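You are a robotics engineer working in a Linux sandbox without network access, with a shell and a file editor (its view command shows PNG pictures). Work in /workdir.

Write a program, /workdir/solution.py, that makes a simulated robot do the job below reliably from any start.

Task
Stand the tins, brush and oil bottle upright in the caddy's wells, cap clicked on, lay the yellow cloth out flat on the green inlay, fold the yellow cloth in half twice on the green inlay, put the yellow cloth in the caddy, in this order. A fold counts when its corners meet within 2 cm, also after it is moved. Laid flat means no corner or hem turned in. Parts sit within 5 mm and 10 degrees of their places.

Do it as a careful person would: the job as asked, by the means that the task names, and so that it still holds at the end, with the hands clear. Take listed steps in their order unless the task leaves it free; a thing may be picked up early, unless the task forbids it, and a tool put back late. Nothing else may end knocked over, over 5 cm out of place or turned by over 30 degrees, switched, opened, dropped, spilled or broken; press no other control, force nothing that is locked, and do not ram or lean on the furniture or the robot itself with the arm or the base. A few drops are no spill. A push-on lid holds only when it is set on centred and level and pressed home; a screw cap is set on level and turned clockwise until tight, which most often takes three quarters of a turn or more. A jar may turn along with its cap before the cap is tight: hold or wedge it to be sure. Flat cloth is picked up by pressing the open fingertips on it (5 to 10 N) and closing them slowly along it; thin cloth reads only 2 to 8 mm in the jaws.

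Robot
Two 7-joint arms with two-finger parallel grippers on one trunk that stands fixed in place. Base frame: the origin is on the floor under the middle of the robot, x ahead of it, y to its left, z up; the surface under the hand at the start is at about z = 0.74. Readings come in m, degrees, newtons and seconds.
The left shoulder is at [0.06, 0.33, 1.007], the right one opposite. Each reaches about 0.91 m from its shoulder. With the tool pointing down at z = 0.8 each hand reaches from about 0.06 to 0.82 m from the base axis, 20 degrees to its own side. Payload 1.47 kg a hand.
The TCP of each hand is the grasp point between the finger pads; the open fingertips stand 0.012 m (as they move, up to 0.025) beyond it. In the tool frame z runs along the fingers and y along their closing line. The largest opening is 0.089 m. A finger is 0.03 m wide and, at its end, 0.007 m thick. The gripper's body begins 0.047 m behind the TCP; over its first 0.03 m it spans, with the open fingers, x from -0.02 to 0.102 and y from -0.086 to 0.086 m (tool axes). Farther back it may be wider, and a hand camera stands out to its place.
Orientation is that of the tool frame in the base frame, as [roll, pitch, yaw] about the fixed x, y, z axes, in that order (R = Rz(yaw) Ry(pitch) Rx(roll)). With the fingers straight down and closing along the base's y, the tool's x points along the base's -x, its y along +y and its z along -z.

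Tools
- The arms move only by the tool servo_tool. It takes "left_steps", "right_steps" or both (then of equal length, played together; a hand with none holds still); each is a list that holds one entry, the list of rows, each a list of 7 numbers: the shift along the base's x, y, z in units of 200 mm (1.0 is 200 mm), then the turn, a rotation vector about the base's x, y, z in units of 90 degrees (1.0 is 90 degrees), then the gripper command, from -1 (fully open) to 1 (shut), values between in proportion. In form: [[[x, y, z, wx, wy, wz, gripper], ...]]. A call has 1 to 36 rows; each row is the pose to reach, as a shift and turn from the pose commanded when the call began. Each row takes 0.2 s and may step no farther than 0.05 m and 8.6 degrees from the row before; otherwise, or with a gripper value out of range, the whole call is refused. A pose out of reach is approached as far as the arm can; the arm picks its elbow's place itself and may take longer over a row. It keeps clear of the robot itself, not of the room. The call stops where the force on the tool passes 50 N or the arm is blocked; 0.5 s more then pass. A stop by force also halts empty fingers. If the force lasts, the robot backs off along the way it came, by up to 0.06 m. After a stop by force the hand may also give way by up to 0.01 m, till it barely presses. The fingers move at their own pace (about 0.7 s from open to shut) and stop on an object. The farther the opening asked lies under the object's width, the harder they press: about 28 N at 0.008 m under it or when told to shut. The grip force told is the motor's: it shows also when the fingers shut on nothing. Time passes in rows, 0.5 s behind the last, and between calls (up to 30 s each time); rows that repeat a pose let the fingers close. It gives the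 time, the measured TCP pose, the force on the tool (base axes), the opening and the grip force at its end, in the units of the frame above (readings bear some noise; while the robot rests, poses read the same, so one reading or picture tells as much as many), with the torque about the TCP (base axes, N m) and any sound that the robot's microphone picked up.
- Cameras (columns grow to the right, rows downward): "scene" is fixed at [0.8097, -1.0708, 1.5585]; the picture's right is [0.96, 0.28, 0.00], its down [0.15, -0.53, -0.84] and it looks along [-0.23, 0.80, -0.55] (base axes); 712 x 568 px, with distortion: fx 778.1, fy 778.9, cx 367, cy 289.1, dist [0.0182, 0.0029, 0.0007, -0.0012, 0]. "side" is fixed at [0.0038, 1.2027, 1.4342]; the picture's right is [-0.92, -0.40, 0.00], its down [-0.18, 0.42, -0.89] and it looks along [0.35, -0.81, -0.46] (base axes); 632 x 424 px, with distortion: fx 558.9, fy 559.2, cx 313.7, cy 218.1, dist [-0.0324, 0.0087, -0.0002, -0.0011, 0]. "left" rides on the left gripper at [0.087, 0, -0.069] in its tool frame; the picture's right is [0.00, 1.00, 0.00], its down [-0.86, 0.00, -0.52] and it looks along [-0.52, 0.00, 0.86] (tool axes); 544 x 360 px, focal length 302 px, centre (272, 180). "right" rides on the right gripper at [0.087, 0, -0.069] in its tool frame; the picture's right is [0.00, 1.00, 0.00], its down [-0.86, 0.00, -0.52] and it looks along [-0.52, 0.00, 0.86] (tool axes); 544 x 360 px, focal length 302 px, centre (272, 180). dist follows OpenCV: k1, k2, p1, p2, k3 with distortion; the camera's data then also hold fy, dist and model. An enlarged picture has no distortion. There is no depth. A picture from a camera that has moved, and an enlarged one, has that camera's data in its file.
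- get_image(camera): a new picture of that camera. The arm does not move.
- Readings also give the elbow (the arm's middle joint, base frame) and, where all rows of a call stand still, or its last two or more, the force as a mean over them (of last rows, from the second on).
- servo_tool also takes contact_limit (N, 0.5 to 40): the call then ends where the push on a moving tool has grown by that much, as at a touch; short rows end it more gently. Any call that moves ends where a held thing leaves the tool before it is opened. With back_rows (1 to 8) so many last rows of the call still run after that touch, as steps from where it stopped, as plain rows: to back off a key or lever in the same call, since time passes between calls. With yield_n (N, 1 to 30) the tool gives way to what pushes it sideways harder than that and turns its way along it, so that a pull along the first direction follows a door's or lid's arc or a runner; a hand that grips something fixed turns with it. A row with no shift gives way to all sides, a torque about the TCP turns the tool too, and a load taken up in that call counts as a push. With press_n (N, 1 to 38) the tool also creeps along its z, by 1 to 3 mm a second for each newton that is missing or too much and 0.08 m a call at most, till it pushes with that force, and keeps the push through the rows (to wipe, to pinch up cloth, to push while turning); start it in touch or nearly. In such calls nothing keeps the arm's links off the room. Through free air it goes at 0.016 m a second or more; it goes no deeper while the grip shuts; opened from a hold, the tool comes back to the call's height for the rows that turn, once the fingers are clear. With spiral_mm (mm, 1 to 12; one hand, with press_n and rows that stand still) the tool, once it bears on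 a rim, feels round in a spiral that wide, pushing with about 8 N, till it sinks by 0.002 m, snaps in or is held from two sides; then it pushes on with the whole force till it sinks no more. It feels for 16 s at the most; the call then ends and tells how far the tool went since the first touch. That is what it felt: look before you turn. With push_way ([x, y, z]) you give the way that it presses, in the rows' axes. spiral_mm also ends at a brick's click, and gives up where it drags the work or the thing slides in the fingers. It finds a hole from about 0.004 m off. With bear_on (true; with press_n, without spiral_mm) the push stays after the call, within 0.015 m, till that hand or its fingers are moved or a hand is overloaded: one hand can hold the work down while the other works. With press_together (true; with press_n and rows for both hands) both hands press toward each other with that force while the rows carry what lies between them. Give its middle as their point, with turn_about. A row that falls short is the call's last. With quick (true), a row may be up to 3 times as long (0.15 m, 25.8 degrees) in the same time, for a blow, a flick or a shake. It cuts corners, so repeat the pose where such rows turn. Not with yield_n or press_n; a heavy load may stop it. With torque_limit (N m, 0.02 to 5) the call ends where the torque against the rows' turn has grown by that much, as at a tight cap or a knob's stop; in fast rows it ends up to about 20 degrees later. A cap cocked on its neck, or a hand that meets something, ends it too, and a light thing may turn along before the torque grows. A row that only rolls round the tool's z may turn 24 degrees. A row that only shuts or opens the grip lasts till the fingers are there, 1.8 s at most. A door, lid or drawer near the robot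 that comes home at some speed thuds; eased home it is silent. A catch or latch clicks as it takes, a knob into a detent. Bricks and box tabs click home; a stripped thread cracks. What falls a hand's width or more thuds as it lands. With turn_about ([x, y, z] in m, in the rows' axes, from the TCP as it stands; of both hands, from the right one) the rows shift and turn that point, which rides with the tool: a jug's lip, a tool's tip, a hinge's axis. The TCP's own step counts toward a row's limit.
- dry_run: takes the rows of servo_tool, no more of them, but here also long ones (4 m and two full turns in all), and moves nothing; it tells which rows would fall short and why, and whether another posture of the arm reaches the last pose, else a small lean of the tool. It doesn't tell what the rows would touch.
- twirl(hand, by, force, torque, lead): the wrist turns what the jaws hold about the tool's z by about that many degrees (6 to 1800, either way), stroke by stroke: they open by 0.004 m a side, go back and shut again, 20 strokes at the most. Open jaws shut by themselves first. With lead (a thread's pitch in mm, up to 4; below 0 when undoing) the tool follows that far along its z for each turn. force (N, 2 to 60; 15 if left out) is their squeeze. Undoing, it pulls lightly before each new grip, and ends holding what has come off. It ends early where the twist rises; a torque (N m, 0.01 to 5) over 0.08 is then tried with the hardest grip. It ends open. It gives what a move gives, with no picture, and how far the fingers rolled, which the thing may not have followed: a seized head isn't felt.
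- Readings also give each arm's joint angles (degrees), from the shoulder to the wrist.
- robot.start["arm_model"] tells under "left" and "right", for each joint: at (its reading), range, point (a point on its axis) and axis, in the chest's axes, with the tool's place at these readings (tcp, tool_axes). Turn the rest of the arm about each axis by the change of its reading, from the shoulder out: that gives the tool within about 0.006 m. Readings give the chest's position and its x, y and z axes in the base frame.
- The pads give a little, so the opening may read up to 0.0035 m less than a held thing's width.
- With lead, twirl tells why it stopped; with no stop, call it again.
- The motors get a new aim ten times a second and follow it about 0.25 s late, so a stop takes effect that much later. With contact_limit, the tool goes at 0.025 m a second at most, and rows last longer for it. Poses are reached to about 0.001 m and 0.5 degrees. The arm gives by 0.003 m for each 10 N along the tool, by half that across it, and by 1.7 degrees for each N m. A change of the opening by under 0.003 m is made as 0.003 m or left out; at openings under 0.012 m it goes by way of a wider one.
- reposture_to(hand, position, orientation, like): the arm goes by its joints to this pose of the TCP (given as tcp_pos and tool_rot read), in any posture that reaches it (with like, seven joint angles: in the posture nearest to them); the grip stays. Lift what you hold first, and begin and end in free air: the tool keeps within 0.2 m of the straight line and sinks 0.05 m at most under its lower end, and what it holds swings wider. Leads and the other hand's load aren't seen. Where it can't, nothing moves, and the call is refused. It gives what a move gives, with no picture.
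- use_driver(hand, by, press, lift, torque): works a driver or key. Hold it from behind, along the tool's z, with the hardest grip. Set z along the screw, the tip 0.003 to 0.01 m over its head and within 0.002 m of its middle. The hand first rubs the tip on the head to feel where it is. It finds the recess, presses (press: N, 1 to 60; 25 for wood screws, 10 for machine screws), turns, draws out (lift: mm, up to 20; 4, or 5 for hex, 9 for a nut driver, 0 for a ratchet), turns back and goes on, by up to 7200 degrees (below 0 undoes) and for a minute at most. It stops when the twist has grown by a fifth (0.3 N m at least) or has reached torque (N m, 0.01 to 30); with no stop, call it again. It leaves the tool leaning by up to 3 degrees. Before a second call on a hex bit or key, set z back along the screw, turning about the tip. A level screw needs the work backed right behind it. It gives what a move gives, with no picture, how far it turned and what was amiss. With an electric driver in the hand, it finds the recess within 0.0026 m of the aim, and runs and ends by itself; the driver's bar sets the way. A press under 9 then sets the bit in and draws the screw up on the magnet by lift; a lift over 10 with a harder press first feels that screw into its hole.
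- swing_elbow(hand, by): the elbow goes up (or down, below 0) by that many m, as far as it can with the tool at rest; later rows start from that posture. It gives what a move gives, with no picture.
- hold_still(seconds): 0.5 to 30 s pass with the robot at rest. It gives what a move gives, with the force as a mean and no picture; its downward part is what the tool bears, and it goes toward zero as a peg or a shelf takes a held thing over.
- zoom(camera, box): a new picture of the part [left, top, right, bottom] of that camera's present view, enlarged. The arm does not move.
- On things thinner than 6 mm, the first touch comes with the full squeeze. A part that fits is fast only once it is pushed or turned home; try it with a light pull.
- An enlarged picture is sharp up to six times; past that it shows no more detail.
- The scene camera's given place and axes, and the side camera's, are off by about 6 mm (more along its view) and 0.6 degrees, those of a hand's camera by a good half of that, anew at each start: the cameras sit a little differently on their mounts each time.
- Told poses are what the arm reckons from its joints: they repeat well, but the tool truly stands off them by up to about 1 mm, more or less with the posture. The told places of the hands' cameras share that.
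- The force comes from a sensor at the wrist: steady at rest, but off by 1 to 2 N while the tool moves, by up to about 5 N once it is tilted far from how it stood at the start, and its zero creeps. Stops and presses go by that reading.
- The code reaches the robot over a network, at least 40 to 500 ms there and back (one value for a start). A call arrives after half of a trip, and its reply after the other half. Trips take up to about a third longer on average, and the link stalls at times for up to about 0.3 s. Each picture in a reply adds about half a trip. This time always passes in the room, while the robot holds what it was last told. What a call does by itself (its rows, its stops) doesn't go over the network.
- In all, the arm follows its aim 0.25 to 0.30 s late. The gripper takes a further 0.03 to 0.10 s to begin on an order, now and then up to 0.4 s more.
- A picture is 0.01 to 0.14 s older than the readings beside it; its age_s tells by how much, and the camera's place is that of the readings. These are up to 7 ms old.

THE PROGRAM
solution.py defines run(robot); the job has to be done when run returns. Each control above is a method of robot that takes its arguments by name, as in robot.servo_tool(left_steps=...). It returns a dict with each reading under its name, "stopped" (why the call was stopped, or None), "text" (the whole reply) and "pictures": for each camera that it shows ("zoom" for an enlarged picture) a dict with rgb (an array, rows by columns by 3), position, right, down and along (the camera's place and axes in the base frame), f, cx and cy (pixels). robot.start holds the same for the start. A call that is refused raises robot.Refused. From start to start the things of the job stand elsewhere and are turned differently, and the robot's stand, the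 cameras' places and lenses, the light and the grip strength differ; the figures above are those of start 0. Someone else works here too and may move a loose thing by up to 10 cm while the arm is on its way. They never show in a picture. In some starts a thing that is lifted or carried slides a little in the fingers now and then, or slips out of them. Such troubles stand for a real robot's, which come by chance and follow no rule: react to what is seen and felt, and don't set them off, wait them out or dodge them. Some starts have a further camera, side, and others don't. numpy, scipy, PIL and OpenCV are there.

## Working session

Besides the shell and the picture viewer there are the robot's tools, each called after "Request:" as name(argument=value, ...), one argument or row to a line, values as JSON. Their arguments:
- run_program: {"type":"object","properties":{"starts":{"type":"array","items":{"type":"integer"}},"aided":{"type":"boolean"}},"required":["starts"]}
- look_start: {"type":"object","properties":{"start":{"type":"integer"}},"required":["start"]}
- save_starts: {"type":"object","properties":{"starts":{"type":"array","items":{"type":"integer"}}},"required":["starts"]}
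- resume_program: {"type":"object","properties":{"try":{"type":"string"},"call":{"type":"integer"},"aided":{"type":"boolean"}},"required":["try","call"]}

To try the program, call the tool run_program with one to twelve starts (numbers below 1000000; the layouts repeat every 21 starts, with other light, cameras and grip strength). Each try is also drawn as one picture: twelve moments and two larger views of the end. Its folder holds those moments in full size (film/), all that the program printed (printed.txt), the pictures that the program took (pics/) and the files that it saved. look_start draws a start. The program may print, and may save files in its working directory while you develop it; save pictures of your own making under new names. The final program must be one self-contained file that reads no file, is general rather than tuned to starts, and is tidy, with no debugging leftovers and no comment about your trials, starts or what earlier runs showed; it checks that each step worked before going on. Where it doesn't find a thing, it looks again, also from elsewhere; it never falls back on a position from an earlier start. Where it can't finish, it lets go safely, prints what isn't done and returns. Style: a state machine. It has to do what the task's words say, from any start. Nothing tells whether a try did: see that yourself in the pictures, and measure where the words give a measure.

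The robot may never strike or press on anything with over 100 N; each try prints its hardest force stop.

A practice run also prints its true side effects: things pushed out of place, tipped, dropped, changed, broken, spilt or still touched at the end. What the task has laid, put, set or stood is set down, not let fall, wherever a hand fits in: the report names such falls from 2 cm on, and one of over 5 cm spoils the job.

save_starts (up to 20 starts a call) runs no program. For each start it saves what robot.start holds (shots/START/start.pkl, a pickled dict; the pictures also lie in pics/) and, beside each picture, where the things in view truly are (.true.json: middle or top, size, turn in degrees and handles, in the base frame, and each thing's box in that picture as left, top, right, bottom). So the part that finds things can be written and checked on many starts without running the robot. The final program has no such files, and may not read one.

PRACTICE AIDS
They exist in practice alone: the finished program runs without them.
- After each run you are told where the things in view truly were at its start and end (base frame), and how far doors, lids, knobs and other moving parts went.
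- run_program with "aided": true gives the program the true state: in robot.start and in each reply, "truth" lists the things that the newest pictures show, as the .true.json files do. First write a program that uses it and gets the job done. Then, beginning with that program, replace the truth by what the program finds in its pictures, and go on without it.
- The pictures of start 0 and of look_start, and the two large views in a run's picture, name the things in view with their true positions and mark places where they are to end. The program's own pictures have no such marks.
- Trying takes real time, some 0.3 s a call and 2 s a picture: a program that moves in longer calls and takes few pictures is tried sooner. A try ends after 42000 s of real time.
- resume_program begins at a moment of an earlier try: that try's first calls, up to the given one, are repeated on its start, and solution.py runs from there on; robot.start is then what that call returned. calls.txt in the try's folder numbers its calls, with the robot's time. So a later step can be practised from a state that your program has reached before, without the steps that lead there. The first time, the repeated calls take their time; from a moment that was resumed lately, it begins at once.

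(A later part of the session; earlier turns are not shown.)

View /tmp/a.png

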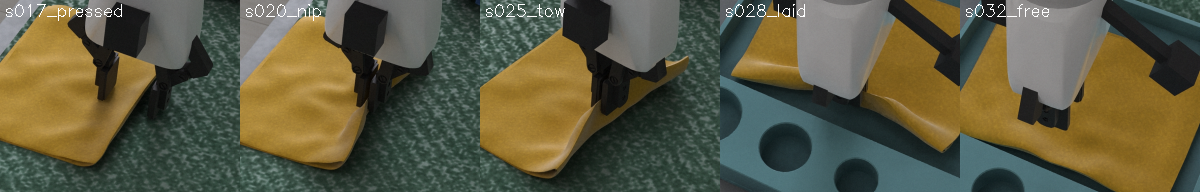

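```bash
cd /workdir; ls; wc -l src/*.py; cat dev/m32.py; cat dev/m31.py; cat dev/lab2.py
```

```text
dev
pics
runs
shots
solution.py
src
start0
   334 src/10_motion.py
   209 src/20_camera.py
    80 src/30_edges.py
   158 src/40_shapes.py
   151 src/50_room.py
   115 src/55_scout.py
   116 src/60_grips.py
   252 src/65_stower.py
   187 src/70_cloth.py
   259 src/75_pincher.py
   350 src/80_folder.py
   218 src/90_job.py
  2429 total
def side(F,tag):
    if not SIDEVIEW: return F.eyes.look('scene'),rel(F,tag)
    V=F.eyes.look('left'); p=tip_of(F.arms.pose('right'))+0.012*UP
    Z=F.eyes.zoom('left',V,p+0.04*np.vstack([np.eye(3),-np.eye(3)])); cv2.imwrite(f's{_N[0]:03d}_{tag}.png',Z.rgb[...,::-1]); rel(F,tag)
def nip2(F,q,way,v):
    global SIDEVIEW; SIDEVIEW=v.get('side')
    A=F.arms; h='right'; w=q[6]; o1=v.get('o1',0.014)
    if SIDEVIEW: F.scout.travel({'left':viewing(tip_of(q)+0.01*UP,0.3,90,-35)},0.04)
    reading=F.press({h:q},v.get('f',5)); p=A.pose(h)
    for a,b in v.get('stages',[(w,o1)]):
        p=A.pose(h); a=p[6]
        A.move({h:[moved(p,at(way,0)*(a-o)/2,opening=o) for o in (*np.linspace(a,b,int((a-b)/0.005)+1),b,b)]},press_n=reading,push_way=DOWN); side(F,f'o{b*1000:.0f}')
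    p=moved(A.pose(h),v.get('up',0.008)*UP); A.move({h:[p,moved(p,opening=0),moved(p,opening=0)]}); log('RES shut',A.width(h),A.read(h,'finger_force'))
    for _ in range(3):
        if A.read(h,'finger_force')<16: A.move({h:[moved(A.pose(h),opening=o) for o in (0.007,0,0)]})
    side(F,'shut')
    if SIDEVIEW: F.scout.park('left')
    F.lift=lambda hands,height: None
def rel(F,tag,way=None):
    c=np.array(TRUTH['yellow cloth']['own_corners'])*1000; d=np.linalg.norm(c[:,None]-c[None],axis=2); m=c[:,:2].mean(0); c[:,:2]-=m; c[:,2]-=c[:,2].min()
    log('RES',_N[0],tag,c.round().astype(int).tolist(),'max',round(d.max()),F.arms.width('right'),'mean',m.round(),'tip',(1000*tip_of(F.arms.pose('right'))[:2]-m).round())
def sh(F,tag,size=0.05,p=None):
    V=F.eyes.look('scene'); p=tip_of(F.arms.pose('right')) if p is None else p
    Z=F.eyes.zoom('scene',V,p+size*np.vstack([np.eye(3),-np.eye(3)])); cv2.imwrite(f's{_N[0]:03d}_{tag}.png',Z.rgb[...,::-1]); rel(F,tag)
def nip2(F,q,way,v):
    A=F.arms; h='right'; w=q[6]; reading=F.press({h:q},v.get('f',5)); p=A.pose(h); tip=tip_of(p); rows=[]
    inner=tip+at(way,0)*w/2; l0=p[4:6]@way; d=np.tan(np.radians(l0))*(w+0.007); log('RES lean',l0,d)
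    if v.get('pics'): sh(F,'pressed')
    for share in (*np.linspace(0,1,9),1,1):
        o=w*(1-share); l=l0
        if v.get('tilt'): l=np.clip(np.degrees(np.arctan(d/(max(o,0.004)+0.007))),-v['tilt'],v['tilt'])
        r=pose(p,p[3],p[4:6]+(l-l0)*way,o); r[:3]=tip+at(way,0)*w/2*share*v.get('drift',1)-tip_length(w)*axes(r)[:,2]; rows.append(r)
    A.move({h:rows},press_n=reading,push_way=DOWN); log('RES shut',A.width(h),A.read(h,'finger_force'))
    for _ in range(3):
        if A.read(h,'finger_force')<16: A.move({h:[moved(A.pose(h),opening=o) for o in (0.007,0,0)]})
    return reading
def stow2(F,sheet,v):
    A=F.arms; spine,way=sheet.spine; depth,out=v.get('depth',0.035),v.get('out',0.01)
    pinch=Pinch(spine+(depth-out)/2*way+v.get('along',0)*across(way),azimuth(way),depth+out)
    path=F.towing(spine+depth*way+v.get('along',0)*across(way),way)
    for _,q in F.stances('right',pinch,path[-1][1])[:6]:
        def stations(q): return [{'right':by_tip('right',tip,q[3]+turn,(1-k/len(path))*q[4:6])} for k,(tip,turn) in enumerate(path)]
        if F.approach({'right':q},stations(q)[2::3]+stations(q)[-1:]):
            rel(F,'before'); reading=nip2(F,q,way,v); F.eyes.look('scene'); rel(F,'nip'); F.lift(['right'],0.012); st=stations(q)
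            if v.get('pics'):
                F.carry(st[:8],step=0.02); sh(F,'tow',0.1); st=st[8:]
            F.carry(st,step=0.02); F.eyes.look('scene'); rel(F,'laid')
            return
def run(robot):
    v,J,A,F=lab2(robot); S=F.look(); rel(F,'start')
    if S.misfit(2)<0.05: F.scout.park('left'); stow2(F,S,v)
import re as _re
def job():
    import fcntl
    with open('/workdir/dev/variant.txt','r+') as f:
        fcntl.flock(f,fcntl.LOCK_EX); done=f.read().split()
        jobs=[eval(l) for l in open('/workdir/dev/jobs.txt').read().strip().split('\n')]
        for k,v in enumerate(jobs):
            if str(k) not in done: f.write(f' {k}'); return v
def nums(s): return [float(x) for x in _re.findall(r'-?\d+\.\d*(?:e[-+]?\d+)?',s)]
def setup(run):
    T=open(f'/workdir/runs/{run}/log.txt').read()
    v=nums(_re.search(r'   inlay (.*)',T).group(1))
    r=nums([l for l in _re.findall(r'   caddy \[[^]]*\][^[]*\[[^]]*\]',T) if not l.endswith('[]')][-1])
    return v[:3],v[3:7],v[7:13],r[5:11]
def fits(v):
    C={int(l.split()[0][1:]):l for l in open(f"/workdir/runs/{v['run']}/log.txt") if l.startswith('#')}
    m=_re.search(r't=([\d.]+)',C[v['call']]); return abs(float(m.group(1))-_START['time_s'])<0.25
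def lab2(robot):
    global _START; _START=robot.start
    v=job(); log('JOB',v); inlay,caddy,left,right=setup(v.get('base',v['run']))
    log('   inlay',*inlay,0,caddy[:3],caddy[3],left); log('   caddy',caddy[:3],caddy[3],1.0,right)
    truth0(robot); J=Job(robot); A=J.arms
    J.room.stowed=list(PARTS); J.room.set_caddy(Caddy(caddy[:3],caddy[3])); J.room.table=caddy[2]-0.026
    J.folder.inlay=Inlay(*inlay,np.zeros((0,3))); J.scout.eyes.correction.update(left=np.array(left),right=np.array(right))
    A.opening={h:0.0 if A.width(h)<0.013 and A.read(h,'finger_force')>3 else A.width(h) for h in HANDS}
    return v,J,A,J.folder
def shot(F,tag,p=None,size=0.17):
    V=F.eyes.look('scene'); p=np.mean([tip_of(F.arms.pose(h)) for h in HANDS],0)-0.04*UP if p is None else p
    Z=F.eyes.zoom('scene',V,p+size*np.vstack([np.eye(3),-np.eye(3)])); cv2.imwrite(f's{_N[0]:03d}_{tag}.png',Z.rgb[...,::-1])
    c=np.array(TRUTH['yellow cloth']['own_corners'])*1000; d=np.linalg.norm(c[:,None]-c[None],axis=2)
    log('   SHOT',tag,(c-c.mean(0)).round().astype(int).tolist(),'max',round(d.max()),'w',[F.arms.width(h) for h in HANDS])
```

```bash
cd /workdir; cat src/80_folder.py
```

```text
# ----------------------------------------------------------------------------
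# Spreading, squaring and folding the cloth, and putting it away
# ----------------------------------------------------------------------------

class Folder(Pincher):
    OFFS = (0, 15, -15, 30, -30, 45, -45, 60, -60, 75, -75)
    HIGH = 0.44
    ASLANT = ((0.09, -0.09, 0.47), (0.07, -0.1, 0.4), (0.17, -0.02, 0.19), (0.28, 0.07, 0.05), (0.32, 0.1, 0.02))

    def __init__(self, scout):
        super().__init__(scout)
        self.missed = []
        self.crosswise = self.turned_over = False
        self.creased = {"near": False, "far": False}
        self.top = 1

    # Spreading

    @staticmethod
    def corner_pinch(corner, toward):
        """A pinch in a corner that closes square to its side that leads toward another corner."""
        inward = unit(corner.sides.sum(0))
        along, other = sorted(corner.sides, key=lambda side: -side @ unit(toward - corner.tip))
        if corner.sharp > 0.4 and abs(along @ other) < 0.35:
            return Pinch(corner.tip + 0.016 * along + 0.0105 * other, azimuth(across(along)), 0.043)
        return Pinch(corner.tip + 0.022 * inward, azimuth(inward), 0.046)

    def corner_pairs(self, sheet):
        """Corners for the left and the right hand, best the cloth's own that end a whole short side: [(score, a, b)]."""
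        options = []
        corners = [c for c in sheet.corners if c.tip[0] > self.inlay.near - 0.02]
        for a, b in itertools.permutations(corners, 2):
            span, line = norm(a.tip - b.tip), unit(a.tip - b.tip)
            if span > 0.12 and abs(wrap(90 - azimuth(line))) < 115:
                between = b.tip + np.linspace(0.15, 0.85, 8)[:, None] * span * line
                edge = ramp(np.mean([sheet.off_outline(p) for p in between]), 0.018, 0.008) * max(a.sharp, b.sharp)
                ahead = ramp(-(sheet.middle - a.tip) @ across(line), 0.0, 0.05) * ramp(line[1], 0.3, 0.8)
                whole = max(4 * ramp(abs(span - SHORT + 0.002), 0.02, 0.01), 2.5 * ramp(abs(span - LONG), 0.02, 0.01),
                            1.5 * ramp(abs(span - 0.285), 0.07, 0.035))
                score = (1.5 * (a.sharp + b.sharp) + 5 * min(span, 0.3) + edge * (1.5 + 1.2 * ahead + whole)
                         - 2 * (span > LONG + 0.025) - 4 * (self.crosswise and span > 0.35)
                         - sum(0.8 for p in self.missed for c in (a, b) if norm(p - c.tip) < 0.04))
                options.append((score, a, b))
        return sorted(options, key=lambda o: -o[0])

    def take_corners(self, sheet, xy):
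        """Pinches the cloth at the best two corners that can be reached and lifted; None if it isn't held."""
        pairs, options = self.corner_pairs(sheet), []
        for score, a, b in pairs[:30]:
            if len(options) < 8:
                pinches = {"left": self.corner_pinch(a, b.tip), "right": self.corner_pinch(b, a.tip)}
                options += [(score - 0.4 * cost, hold, a, b) for cost, hold in self.holds_for(pinches, xy, self.HIGH, self.OFFS)]
        for score, hold, a, b in sorted(options, key=lambda o: -o[0]):
            if self.approach(hold.poses, hold.lifting(xy, self.HIGH)):
                log('   choose', round(score, 2), round(pairs[0][0], 2), round(hold.line), [(c.tip.round(3).tolist(), round(c.sharp, 2)) for c in (a, b)])  #DBG
                self.missed += [a.tip, b.tip]
                if self.pinch(hold.poses, 6):
                    return hold
                self.missed = self.missed[:-2] + [c.tip for h, c in zip(HANDS, (a, b)) if not self.holds(h)]
                self.set_down()
                return None
        self.fetch(sheet)
        return None

    def fetch(self, sheet):
        """Draws the cloth toward the near middle of the lane with one hand, so that other corners come in reach."""
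        inlay = self.inlay
        goal = np.array([inlay.near + 0.15, inlay.middle(SHORT)])
        inner = sheet.border[::25] + 0.03 * np.array([unit(sheet.middle - p) for p in sheet.border[::25]])
        spots = [p for p in inner if p[0] > inlay.near + 0.01 and all(norm(p - other) > 0.04 for other in self.missed)]
        by = goal - sheet.middle if norm(goal - sheet.middle) > 0.05 else np.array([0.1, 0.0])
        for spot, hand in itertools.product(sorted(spots, key=lambda p: -p @ by)[:12], HANDS):
            for _, q in self.stances(hand, Pinch(spot, azimuth(by), 0.05), 0, self.OFFS)[:1]:
                end = np.maximum(spot + by, (inlay.near + 0.04, inlay.right + 0.04))
                there = {hand: by_tip(hand, at(end, self.room.table + 0.06), q[3], q[4:6])}
                self.scout.park(*HANDS)
                if self.approach({hand: q}, [there]):
                    self.missed.append(spot)
                    if self.pinch({hand: q}, 8, lift=0.05):
                        self.carry([there], step=0.03)
                    return self.set_down([hand])
        raise Trouble("no part of the cloth can be reached")

    def drape(self, hold, y, low, end):
        """Lowers the hanging cloth before the table's edge and draws it along the line y onto the inlay,
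        as far as x = end or until nothing trails."""
        near = self.inlay.near
        limit = near + 0.2
        while limit < near + LONG + 0.03 and self.wrists_clear(hold.at((limit + 0.005, y), 0.003)):
            limit += 0.005
        before, last = near - 0.06, min(near + LONG - 0.012, limit - 0.03)
        end = min(end, last)
        log('   DRAPE', round(end - near, 3), round(limit - near, 3))  #DBG
        self.carry([hold.at((before, y), self.HIGH)] + [hold.at((before, y), low)] * 3)
        self.carry([hold.at((before + share * (end - before), y), height)
                    for share, height in ((0.35, 0.6 * low), (0.75, 0.045), (0.95, 0.025))], step=0.03)
        while end < last and self.trails():
            end = min(end + 0.06, last)
            self.carry([hold.at((end - 0.015, y), 0.025)], step=0.02)
        self.carry([self.lowered(hold.at((end, y), 0.0), 0.004)], step=0.02)
        logcloth2(self, 'laid')  #DBG
        self.let_go(HANDS, self.room.table + 0.003, (min(0.04, limit - end), 0))
        self.missed = []

    def spread(self, sheet):
        """Lifts the cloth by two corners, pulls it taut and lays it out."""
        arms, inlay = self.arms, self.inlay
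        aloft = np.array([inlay.near + 0.06, inlay.middle(SHORT)])
        hold = self.take_corners(sheet, aloft)
        if hold is None:
            return
        creased, self.creased = self.creased, dict.fromkeys(self.creased, False)
        self.turned_over = (sheet.middle - hold.middle) @ heading(hold.line - 90) > 0.05
        self.carry(hold.lifting(aloft, self.HIGH))
        arms.move({h: [moved(arms.pose(h), (0, SIDE[h] * max(0.02, 0.48 - hold.span) / 2, 0))] for h in HANDS},
                  step=0.02, contact_limit=3)
        hold = Hold({h: arms.pose(h) for h in HANDS}, self.room.table)
        log('   TAUT', round(hold.span, 4), arms.force('left'), arms.force('right'))  #DBG
        by_its_end = sheet.nearly_open and abs(hold.span - 0.265) < 0.035
        low, length = (0.3, LONG) if by_its_end else (0.16, 0.23)
        ends = ("far", "near") if self.turned_over else ("near", "far")
        self.creased = {end: by_its_end and creased[was] for end, was in zip(("near", "far"), ends)}
        y = inlay.middle(min(hold.span, LONG - 0.03) + 0.025)
        self.crosswise, hold.span = hold.span > 0.34, min(hold.span - 0.005, 0.33)
        hold.straighten((inlay.near + 0.1, y), 0.1)
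        self.carry([hold.at((aloft[0], y), self.HIGH)])
        self.drape(hold, y, low, inlay.near + length)

    def peel(self, hand, q):
        """Pinches lightly, anew if need be, until the jaws have the top layer alone; failing that, more layers."""
        for opening, force, thickest in ((0.03, 4, 0.003), (0.027, 4, 0.003), (0.034, 3, 0.003), (0.04, 7, 0.02)):
            if self.pinch({hand: moved(q, opening=opening)}, force, lift=0.012) and self.arms.width(hand) < thickest:
                return True
            self.arms.shift(hand, opening=0.03)
        return False

    def shake_out(self, sheet):
        """Lifts the cloth by the top layer at one corner, so that its folds fall open, and lays it out aslant.
        As only one hand has it, it stays over the table."""
        inlay, table = self.inlay, self.room.table
        y = inlay.middle(SHORT)
        self.scout.park(*HANDS)
        self.crosswise = self.turned_over = False
        self.creased = dict.fromkeys(self.creased, False)
        for corner in sorted(sheet.corners, key=lambda c: norm(c.tip - (inlay.near, inlay.right))
                             + sum(norm(p - c.tip) < 0.04 for p in self.missed)):
            inward = unit(corner.sides.sum(0))
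            pinch = Pinch(corner.tip + 0.038 * inward, azimuth(inward), 0.04)
            for hand in sorted(HANDS, key=lambda h: -SIDE[h] * y) * int(pinch.point[0] > inlay.near):
                tips = [at(pinch.point, table + 0.2)] + [(inlay.near + ahead, y + SIDE[hand] * aside, table + height)
                                                        for ahead, aside, height in self.ASLANT]
                for _, q in self.stances(hand, pinch, 0, self.OFFS)[:2]:
                    way = [{hand: by_tip(hand, np.array(tip), q[3])} for tip in tips]
                    if self.approach({hand: q}, way):
                        self.missed.append(corner.tip)
                        if self.peel(hand, q):
                            self.carry(way[:2])
                            self.carry(way[2:] + [self.lowered(way[-1], 0.004)], step=0.03)
                            self.let_go([hand], table + 0.003, 0.025 * unit((1, SIDE[hand])))
                            self.missed = []
                        return
        self.fetch(sheet)

    # Shifting it with the fingertips

    def touch(self, spots, ways, force):
        """Presses the shut fingertips on the cloth at spots from which they can slide on by ways, both given by hand.
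        Returns the reading that stands for the force, or None if they cannot get there."""
        table, ends = self.room.table, {}
        for h, spot in spots.items():
            out = outward(h, spot)
            ends[h] = resting(h, by_tip(h, at(spot + ways[h], table), out + wrap(azimuth(ways[h]) - out, 180)), table)
        poses = {h: moved(q, at(-ways[h], 0)) for h, q in ends.items()}
        return self.press(poses, force) if self.wrists_clear(ends) and self.approach(poses, [ends]) else None

    def slide(self, ways, reading):
        """Slides the pressing fingertips by ways and lifts them."""
        arms = self.arms
        arms.move({h: [moved(arms.pose(h), at(way, 0))] * 3 for h, way in ways.items()},
                  step=max(0.002, *(norm(way) / 10 for way in ways.values())), press_n=reading, push_way=DOWN)
        arms.move({h: [moved(arms.pose(h), 0.04 * UP)] for h in ways})

    def draw(self, choices, ways, force):
        """Draws the cloth by ways with the fingertips, at the first choice of spots that they can get to."""
        for spots in choices:
            reading = self.touch(spots, ways, force)
            if reading:
                return self.slide(ways, reading)

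    def settle(self, sheet):
        """Draws the cloth by its far end till all of it is on the inlay."""
        near, right, left = self.inlay.overhang(sheet.border)
        ends = {h: sheet.border[np.argmax(sheet.border @ (1, SIDE[h]))] for h in HANDS}
        by = np.array([0.07 if near > 0.018 else max(near + 0.008, 0.004), max(right + 0.006, 0) - max(left + 0.006, 0)])
        log('   SETTLE', by.round(4))  #DBG
        self.draw([{h: end + inset * unit(sheet.middle - end) for h, end in ends.items()} for inset in np.arange(0.035, 0.13, 0.015)],
                  {h: by for h in HANDS}, 6)

    def square(self, sheet):
        """Pulls the shorter diagonal of the flat cloth out, so that its corners stand square."""
        choices = [{h: sheet.point(far if SIDE[h] * sheet.skew < 0 else 0.08, 0.5 + 0.42 * SIDE[h]) for h in HANDS}
                   for far in (0.92, 0.88, 0.84)]
        pull = unit(choices[0]["left"] - choices[0]["right"]) * (0.0055 + abs(sheet.skew) / 1.1)
        log('   SQUARE', round(sheet.skew * 1000, 1))  #DBG
        self.draw(choices, {h: SIDE[h] * pull / 2 for h in HANDS}, 7)

    # Folding

    @staticmethod
    def line_pinches(left, right):
        way = azimuth(across(left - right))
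        return {"left": Pinch(left, way, 0.044), "right": Pinch(right, way, 0.044)}

    def crease(self, sheet):
        """Creases the near half of the flat cloth along its middle, and draws it flat again. Once the cloth is
        turned over and folded, this half lies under the other, out of the fingers' reach, and bends where it was creased."""
        near_end, middle = sheet.point(0, 0.5), sheet.point(0.5, 0.5)
        line = unit(middle - near_end)
        points = (near_end + 0.018 * line, middle - 0.04 * line)
        options = [option for order in (1, -1) for option in self.holds_for(self.line_pinches(*points[::order]), np.mean(points, 0), 0.02)]
        for _, hold in sorted(options, key=lambda o: o[0]):
            if self.approach(hold.poses):
                reading = self.nip(hold.poses, 5.5)
                self.creased["near"] = all(map(self.holds, HANDS))
                logcloth2(self, 'creased')  #DBG
                return self.unpinch(hold.poses, reading)
        raise Trouble("the line to be creased cannot be reached")

    def take_line(self, left, right, force, xy, height, open_end=None):
        """Pinches up the cloth at two points and lifts it to over xy, so that it hangs in halves from the line
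        through them; None if it isn't held. The hand at an open end has to squeeze both layers there:
        where a pleat of the outer one props its jaws apart, the pinch is made anew a little to one side."""
        aside = unit(across(left - right))
        for _, hold in self.holds_for(self.line_pinches(left, right), xy, height):
            if self.approach(hold.poses, hold.lifting(xy, height)):
                log('   FOLD line', round(hold.line, 1), hold.middle.round(4), round(hold.span, 4))  #DBG
                reading = self.nip(hold.poses, force)
                for shift in (-0.003, 0.003):
                    if open_end and self.arms.width(open_end) > 0.0068:
                        self.unpinch(hold.poses, reading)
                        logcloth2(self, 'unpinched')  #DBG
                        reading = self.nip({h: moved(q, at(shift * aside, 0)) for h, q in hold.poses.items()}, force)
                if not self.lift(HANDS, 0.015):
                    return self.set_down()
                logcloth2(self, 'pinched')  #DBG
                self.carry([hold.at(hold.middle, height, hold.line)] + hold.lifting(xy, height)[1:], step=0.025)
                return hold
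        raise Trouble("the line to be folded along cannot be reached")

    def fold_first(self, sheet, force):
        """Folds the cloth across its length and draws it over the table's edge onto the inlay, the fold ahead."""
        near, y = self.inlay.near, self.inlay.middle(SHORT)
        left, right = (sheet.point(0, aside) + unit(sheet.point(1, aside) - sheet.point(0, aside))
                       * ((LONG + sheet.length(aside)) / 4 + 0.002) for aside in (1, 0))
        inset = 0.018 * unit(left - right)
        hold = self.take_line(left - inset, right + inset, force, np.array([near - 0.06, y]), 0.214)
        if hold:
            self.carry([hold.at((near - 0.06, y), 0.124)] * 3, step=0.025)
            way = [hold.at((near + x, y), height) for x, height in ((0.037, 0.074), (0.164, 0.025), (0.214, 0.015))]
            self.carry(way + [self.lowered(way[-1], 0.008)], step=0.02)
            self.let_go(HANDS, self.room.table + 0.012, (0.02, 0))

    def flatter_side(self, sheet):
        """The side (1 left, -1 right) where the once folded cloth's corners stand up less.
        Seen from over the other side, they seem to lie the farther out, the higher they stand."""
        level, aside, widths = self.room.table + 0.002, unit(sheet.point(0, 1) - sheet.point(0, 0)), {}
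        self.scout.park("right")
        for side in (1, -1):
            view = self.scout.view_of("left", at(sheet.point(0, 0.5 - 0.45 * side), level), 0.37, (0, -8), (0,))
            seen = view and Sheet.find([view], sheet.plan, level)
            keep('side', [bare(view)], (self.inlay.near, self.inlay.right))  #DBG
            if seen:
                widths[side] = np.ptp(seen.border[np.abs((seen.border - sheet.point(0, 0.5)) @ across(aside)) < 0.03] @ aside)
        log('   SIDES', {side: round(1000 * w, 1) for side, w in widths.items()})  #DBG
        return min(widths, key=widths.get, default=1)

    def fold_second(self, sheet, force):
        """Folds the cloth across its width in the same way, with the flatter corners on top.
        The fold is left round, to be taken by later."""
        near, y = self.inlay.near, self.inlay.right + 0.23
        self.top = self.flatter_side(sheet)
        far_end, near_end = sheet.point(1, 0.5), sheet.point(0, 0.5)
        line = unit(far_end - near_end)
        points = (far_end - 0.04 * line, near_end + 0.018 * line)[::self.top]
        hold = self.take_line(*points, force, np.array([near - 0.01, y]), 0.16, HANDS[self.top > 0])
        if hold:
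            for height in (0.16, 0.05):
                self.carry([hold.at((near - 0.09, y), height, back=15)] * 2, step=0.025)
            way = [hold.at((near + x, y), height, back=15) for x, height in ((0.01, 0.036), (0.094, 0.025), (0.145, 0.02))]
            self.carry(way + [self.lowered(way[-1], 0.008)], step=0.02)
            logcloth2(self, 'laid')  #DBG
            self.let_go(HANDS, self.room.table + 0.01)

    def press_corners(self, sheet):
        """Presses down the four corners of the twice folded cloth."""
        hand = "right" if self.top > 0 else "left"
        corner = sheet.point(0, (1 + SIDE[hand]) / 2)
        inward = unit(unit(sheet.point(1, (1 + SIDE[hand]) / 2) - corner) + unit(sheet.point(0, 0.5) - corner))
        self.scout.park(*(h for h in HANDS if h != hand))
        self.draw([{hand: corner + 0.02 * inward}], {hand: -1e-4 * inward}, 6)

    # Putting it away

    def view_tray(self):
        view = self.scout.view_of("right", self.room.caddy.tray(), 0.36)
        if view is None:
            raise Trouble("the right hand cannot look into the tray")
        return view

    def towing(self, start, way):
        """The way from a point into the tray for a cloth that trails toward `way`: [(tip, turn of the cloth)]."""
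        caddy = self.room.caddy
        gate, end, inward = caddy.point(0, 0.15)[:2], caddy.point(0, -0.028)[:2], heading(caddy.yaw - 90)
        a, b, c, d = start, start - 0.07 * way, gate - 0.65 * norm(gate - start) * inward, gate
        t = np.linspace(0, 1, 21)[1:, None]
        path = np.vstack([(1 - t) ** 3 * a + 3 * t * (1 - t) ** 2 * b + 3 * t ** 2 * (1 - t) * c + t ** 3 * d,
                          np.linspace(gate, end, 13)[1:]])
        found, trail = [], way
        for last, point in zip([start, *path], path):
            trail = unit(last + 0.07 * trail - point)
            height = np.interp((end - point) @ inward, (0, 0.004, 0.028, 0.09, 0.18, 0.25), (0.016, 0.025, 0.06, 0.07, 0.06, 0.025))
            found.append((at(point, self.room.table + height), wrap(azimuth(trail) - azimuth(way))))
        return found

    def stow(self, sheet, force):
        """Takes the folded cloth by the middle of its last fold and tows it over the caddy's side into the tray."""
        spine, way = sheet.spine
        pinch = Pinch(spine + 0.0125 * way, azimuth(way), 0.045)
        path = self.towing(spine + 0.035 * way, way)
        for _, q in self.stances("right", pinch, path[-1][1])[:6]:
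            stations = [{"right": by_tip("right", tip, q[3] + turn, (1 - k / len(path)) * q[4:6])} for k, (tip, turn) in enumerate(path)]
            if self.approach({"right": q}, stations[2::3] + stations[-1:]):
                if not self.pinch({"right": q}, force, {"right": way}, 0.012):
                    return self.set_down(["right"])
                logcloth2(self, 'laid')  #DBG
                self.carry(stations, step=0.02)
                logcloth2(self, 'laid')  #DBG
                return self.let_go(["right"], self.room.caddy.tray()[2] + 0.01)
        raise Trouble("the folded cloth cannot be reached")

    def in_tray(self):
        """The cloth as it is seen in the caddy, if all of it lies in the tray."""
        caddy, view = self.room.caddy, self.view_tray()
        plan = Plan(caddy.top[:2] - 0.25, caddy.top[:2] + 0.3, 0.001)
        sheet = Sheet.find([view], plan, caddy.tray()[2] + 0.004)
        logsheet(self, sheet, [view], 'tray')  #DBG
        inner = sheet and sheet.middle + 0.95 * (sheet.border - sheet.middle)
        return sheet if sheet and sheet.whole and all(caddy.over_tray(at(p, 0)) for p in inner[::10]) else None
```

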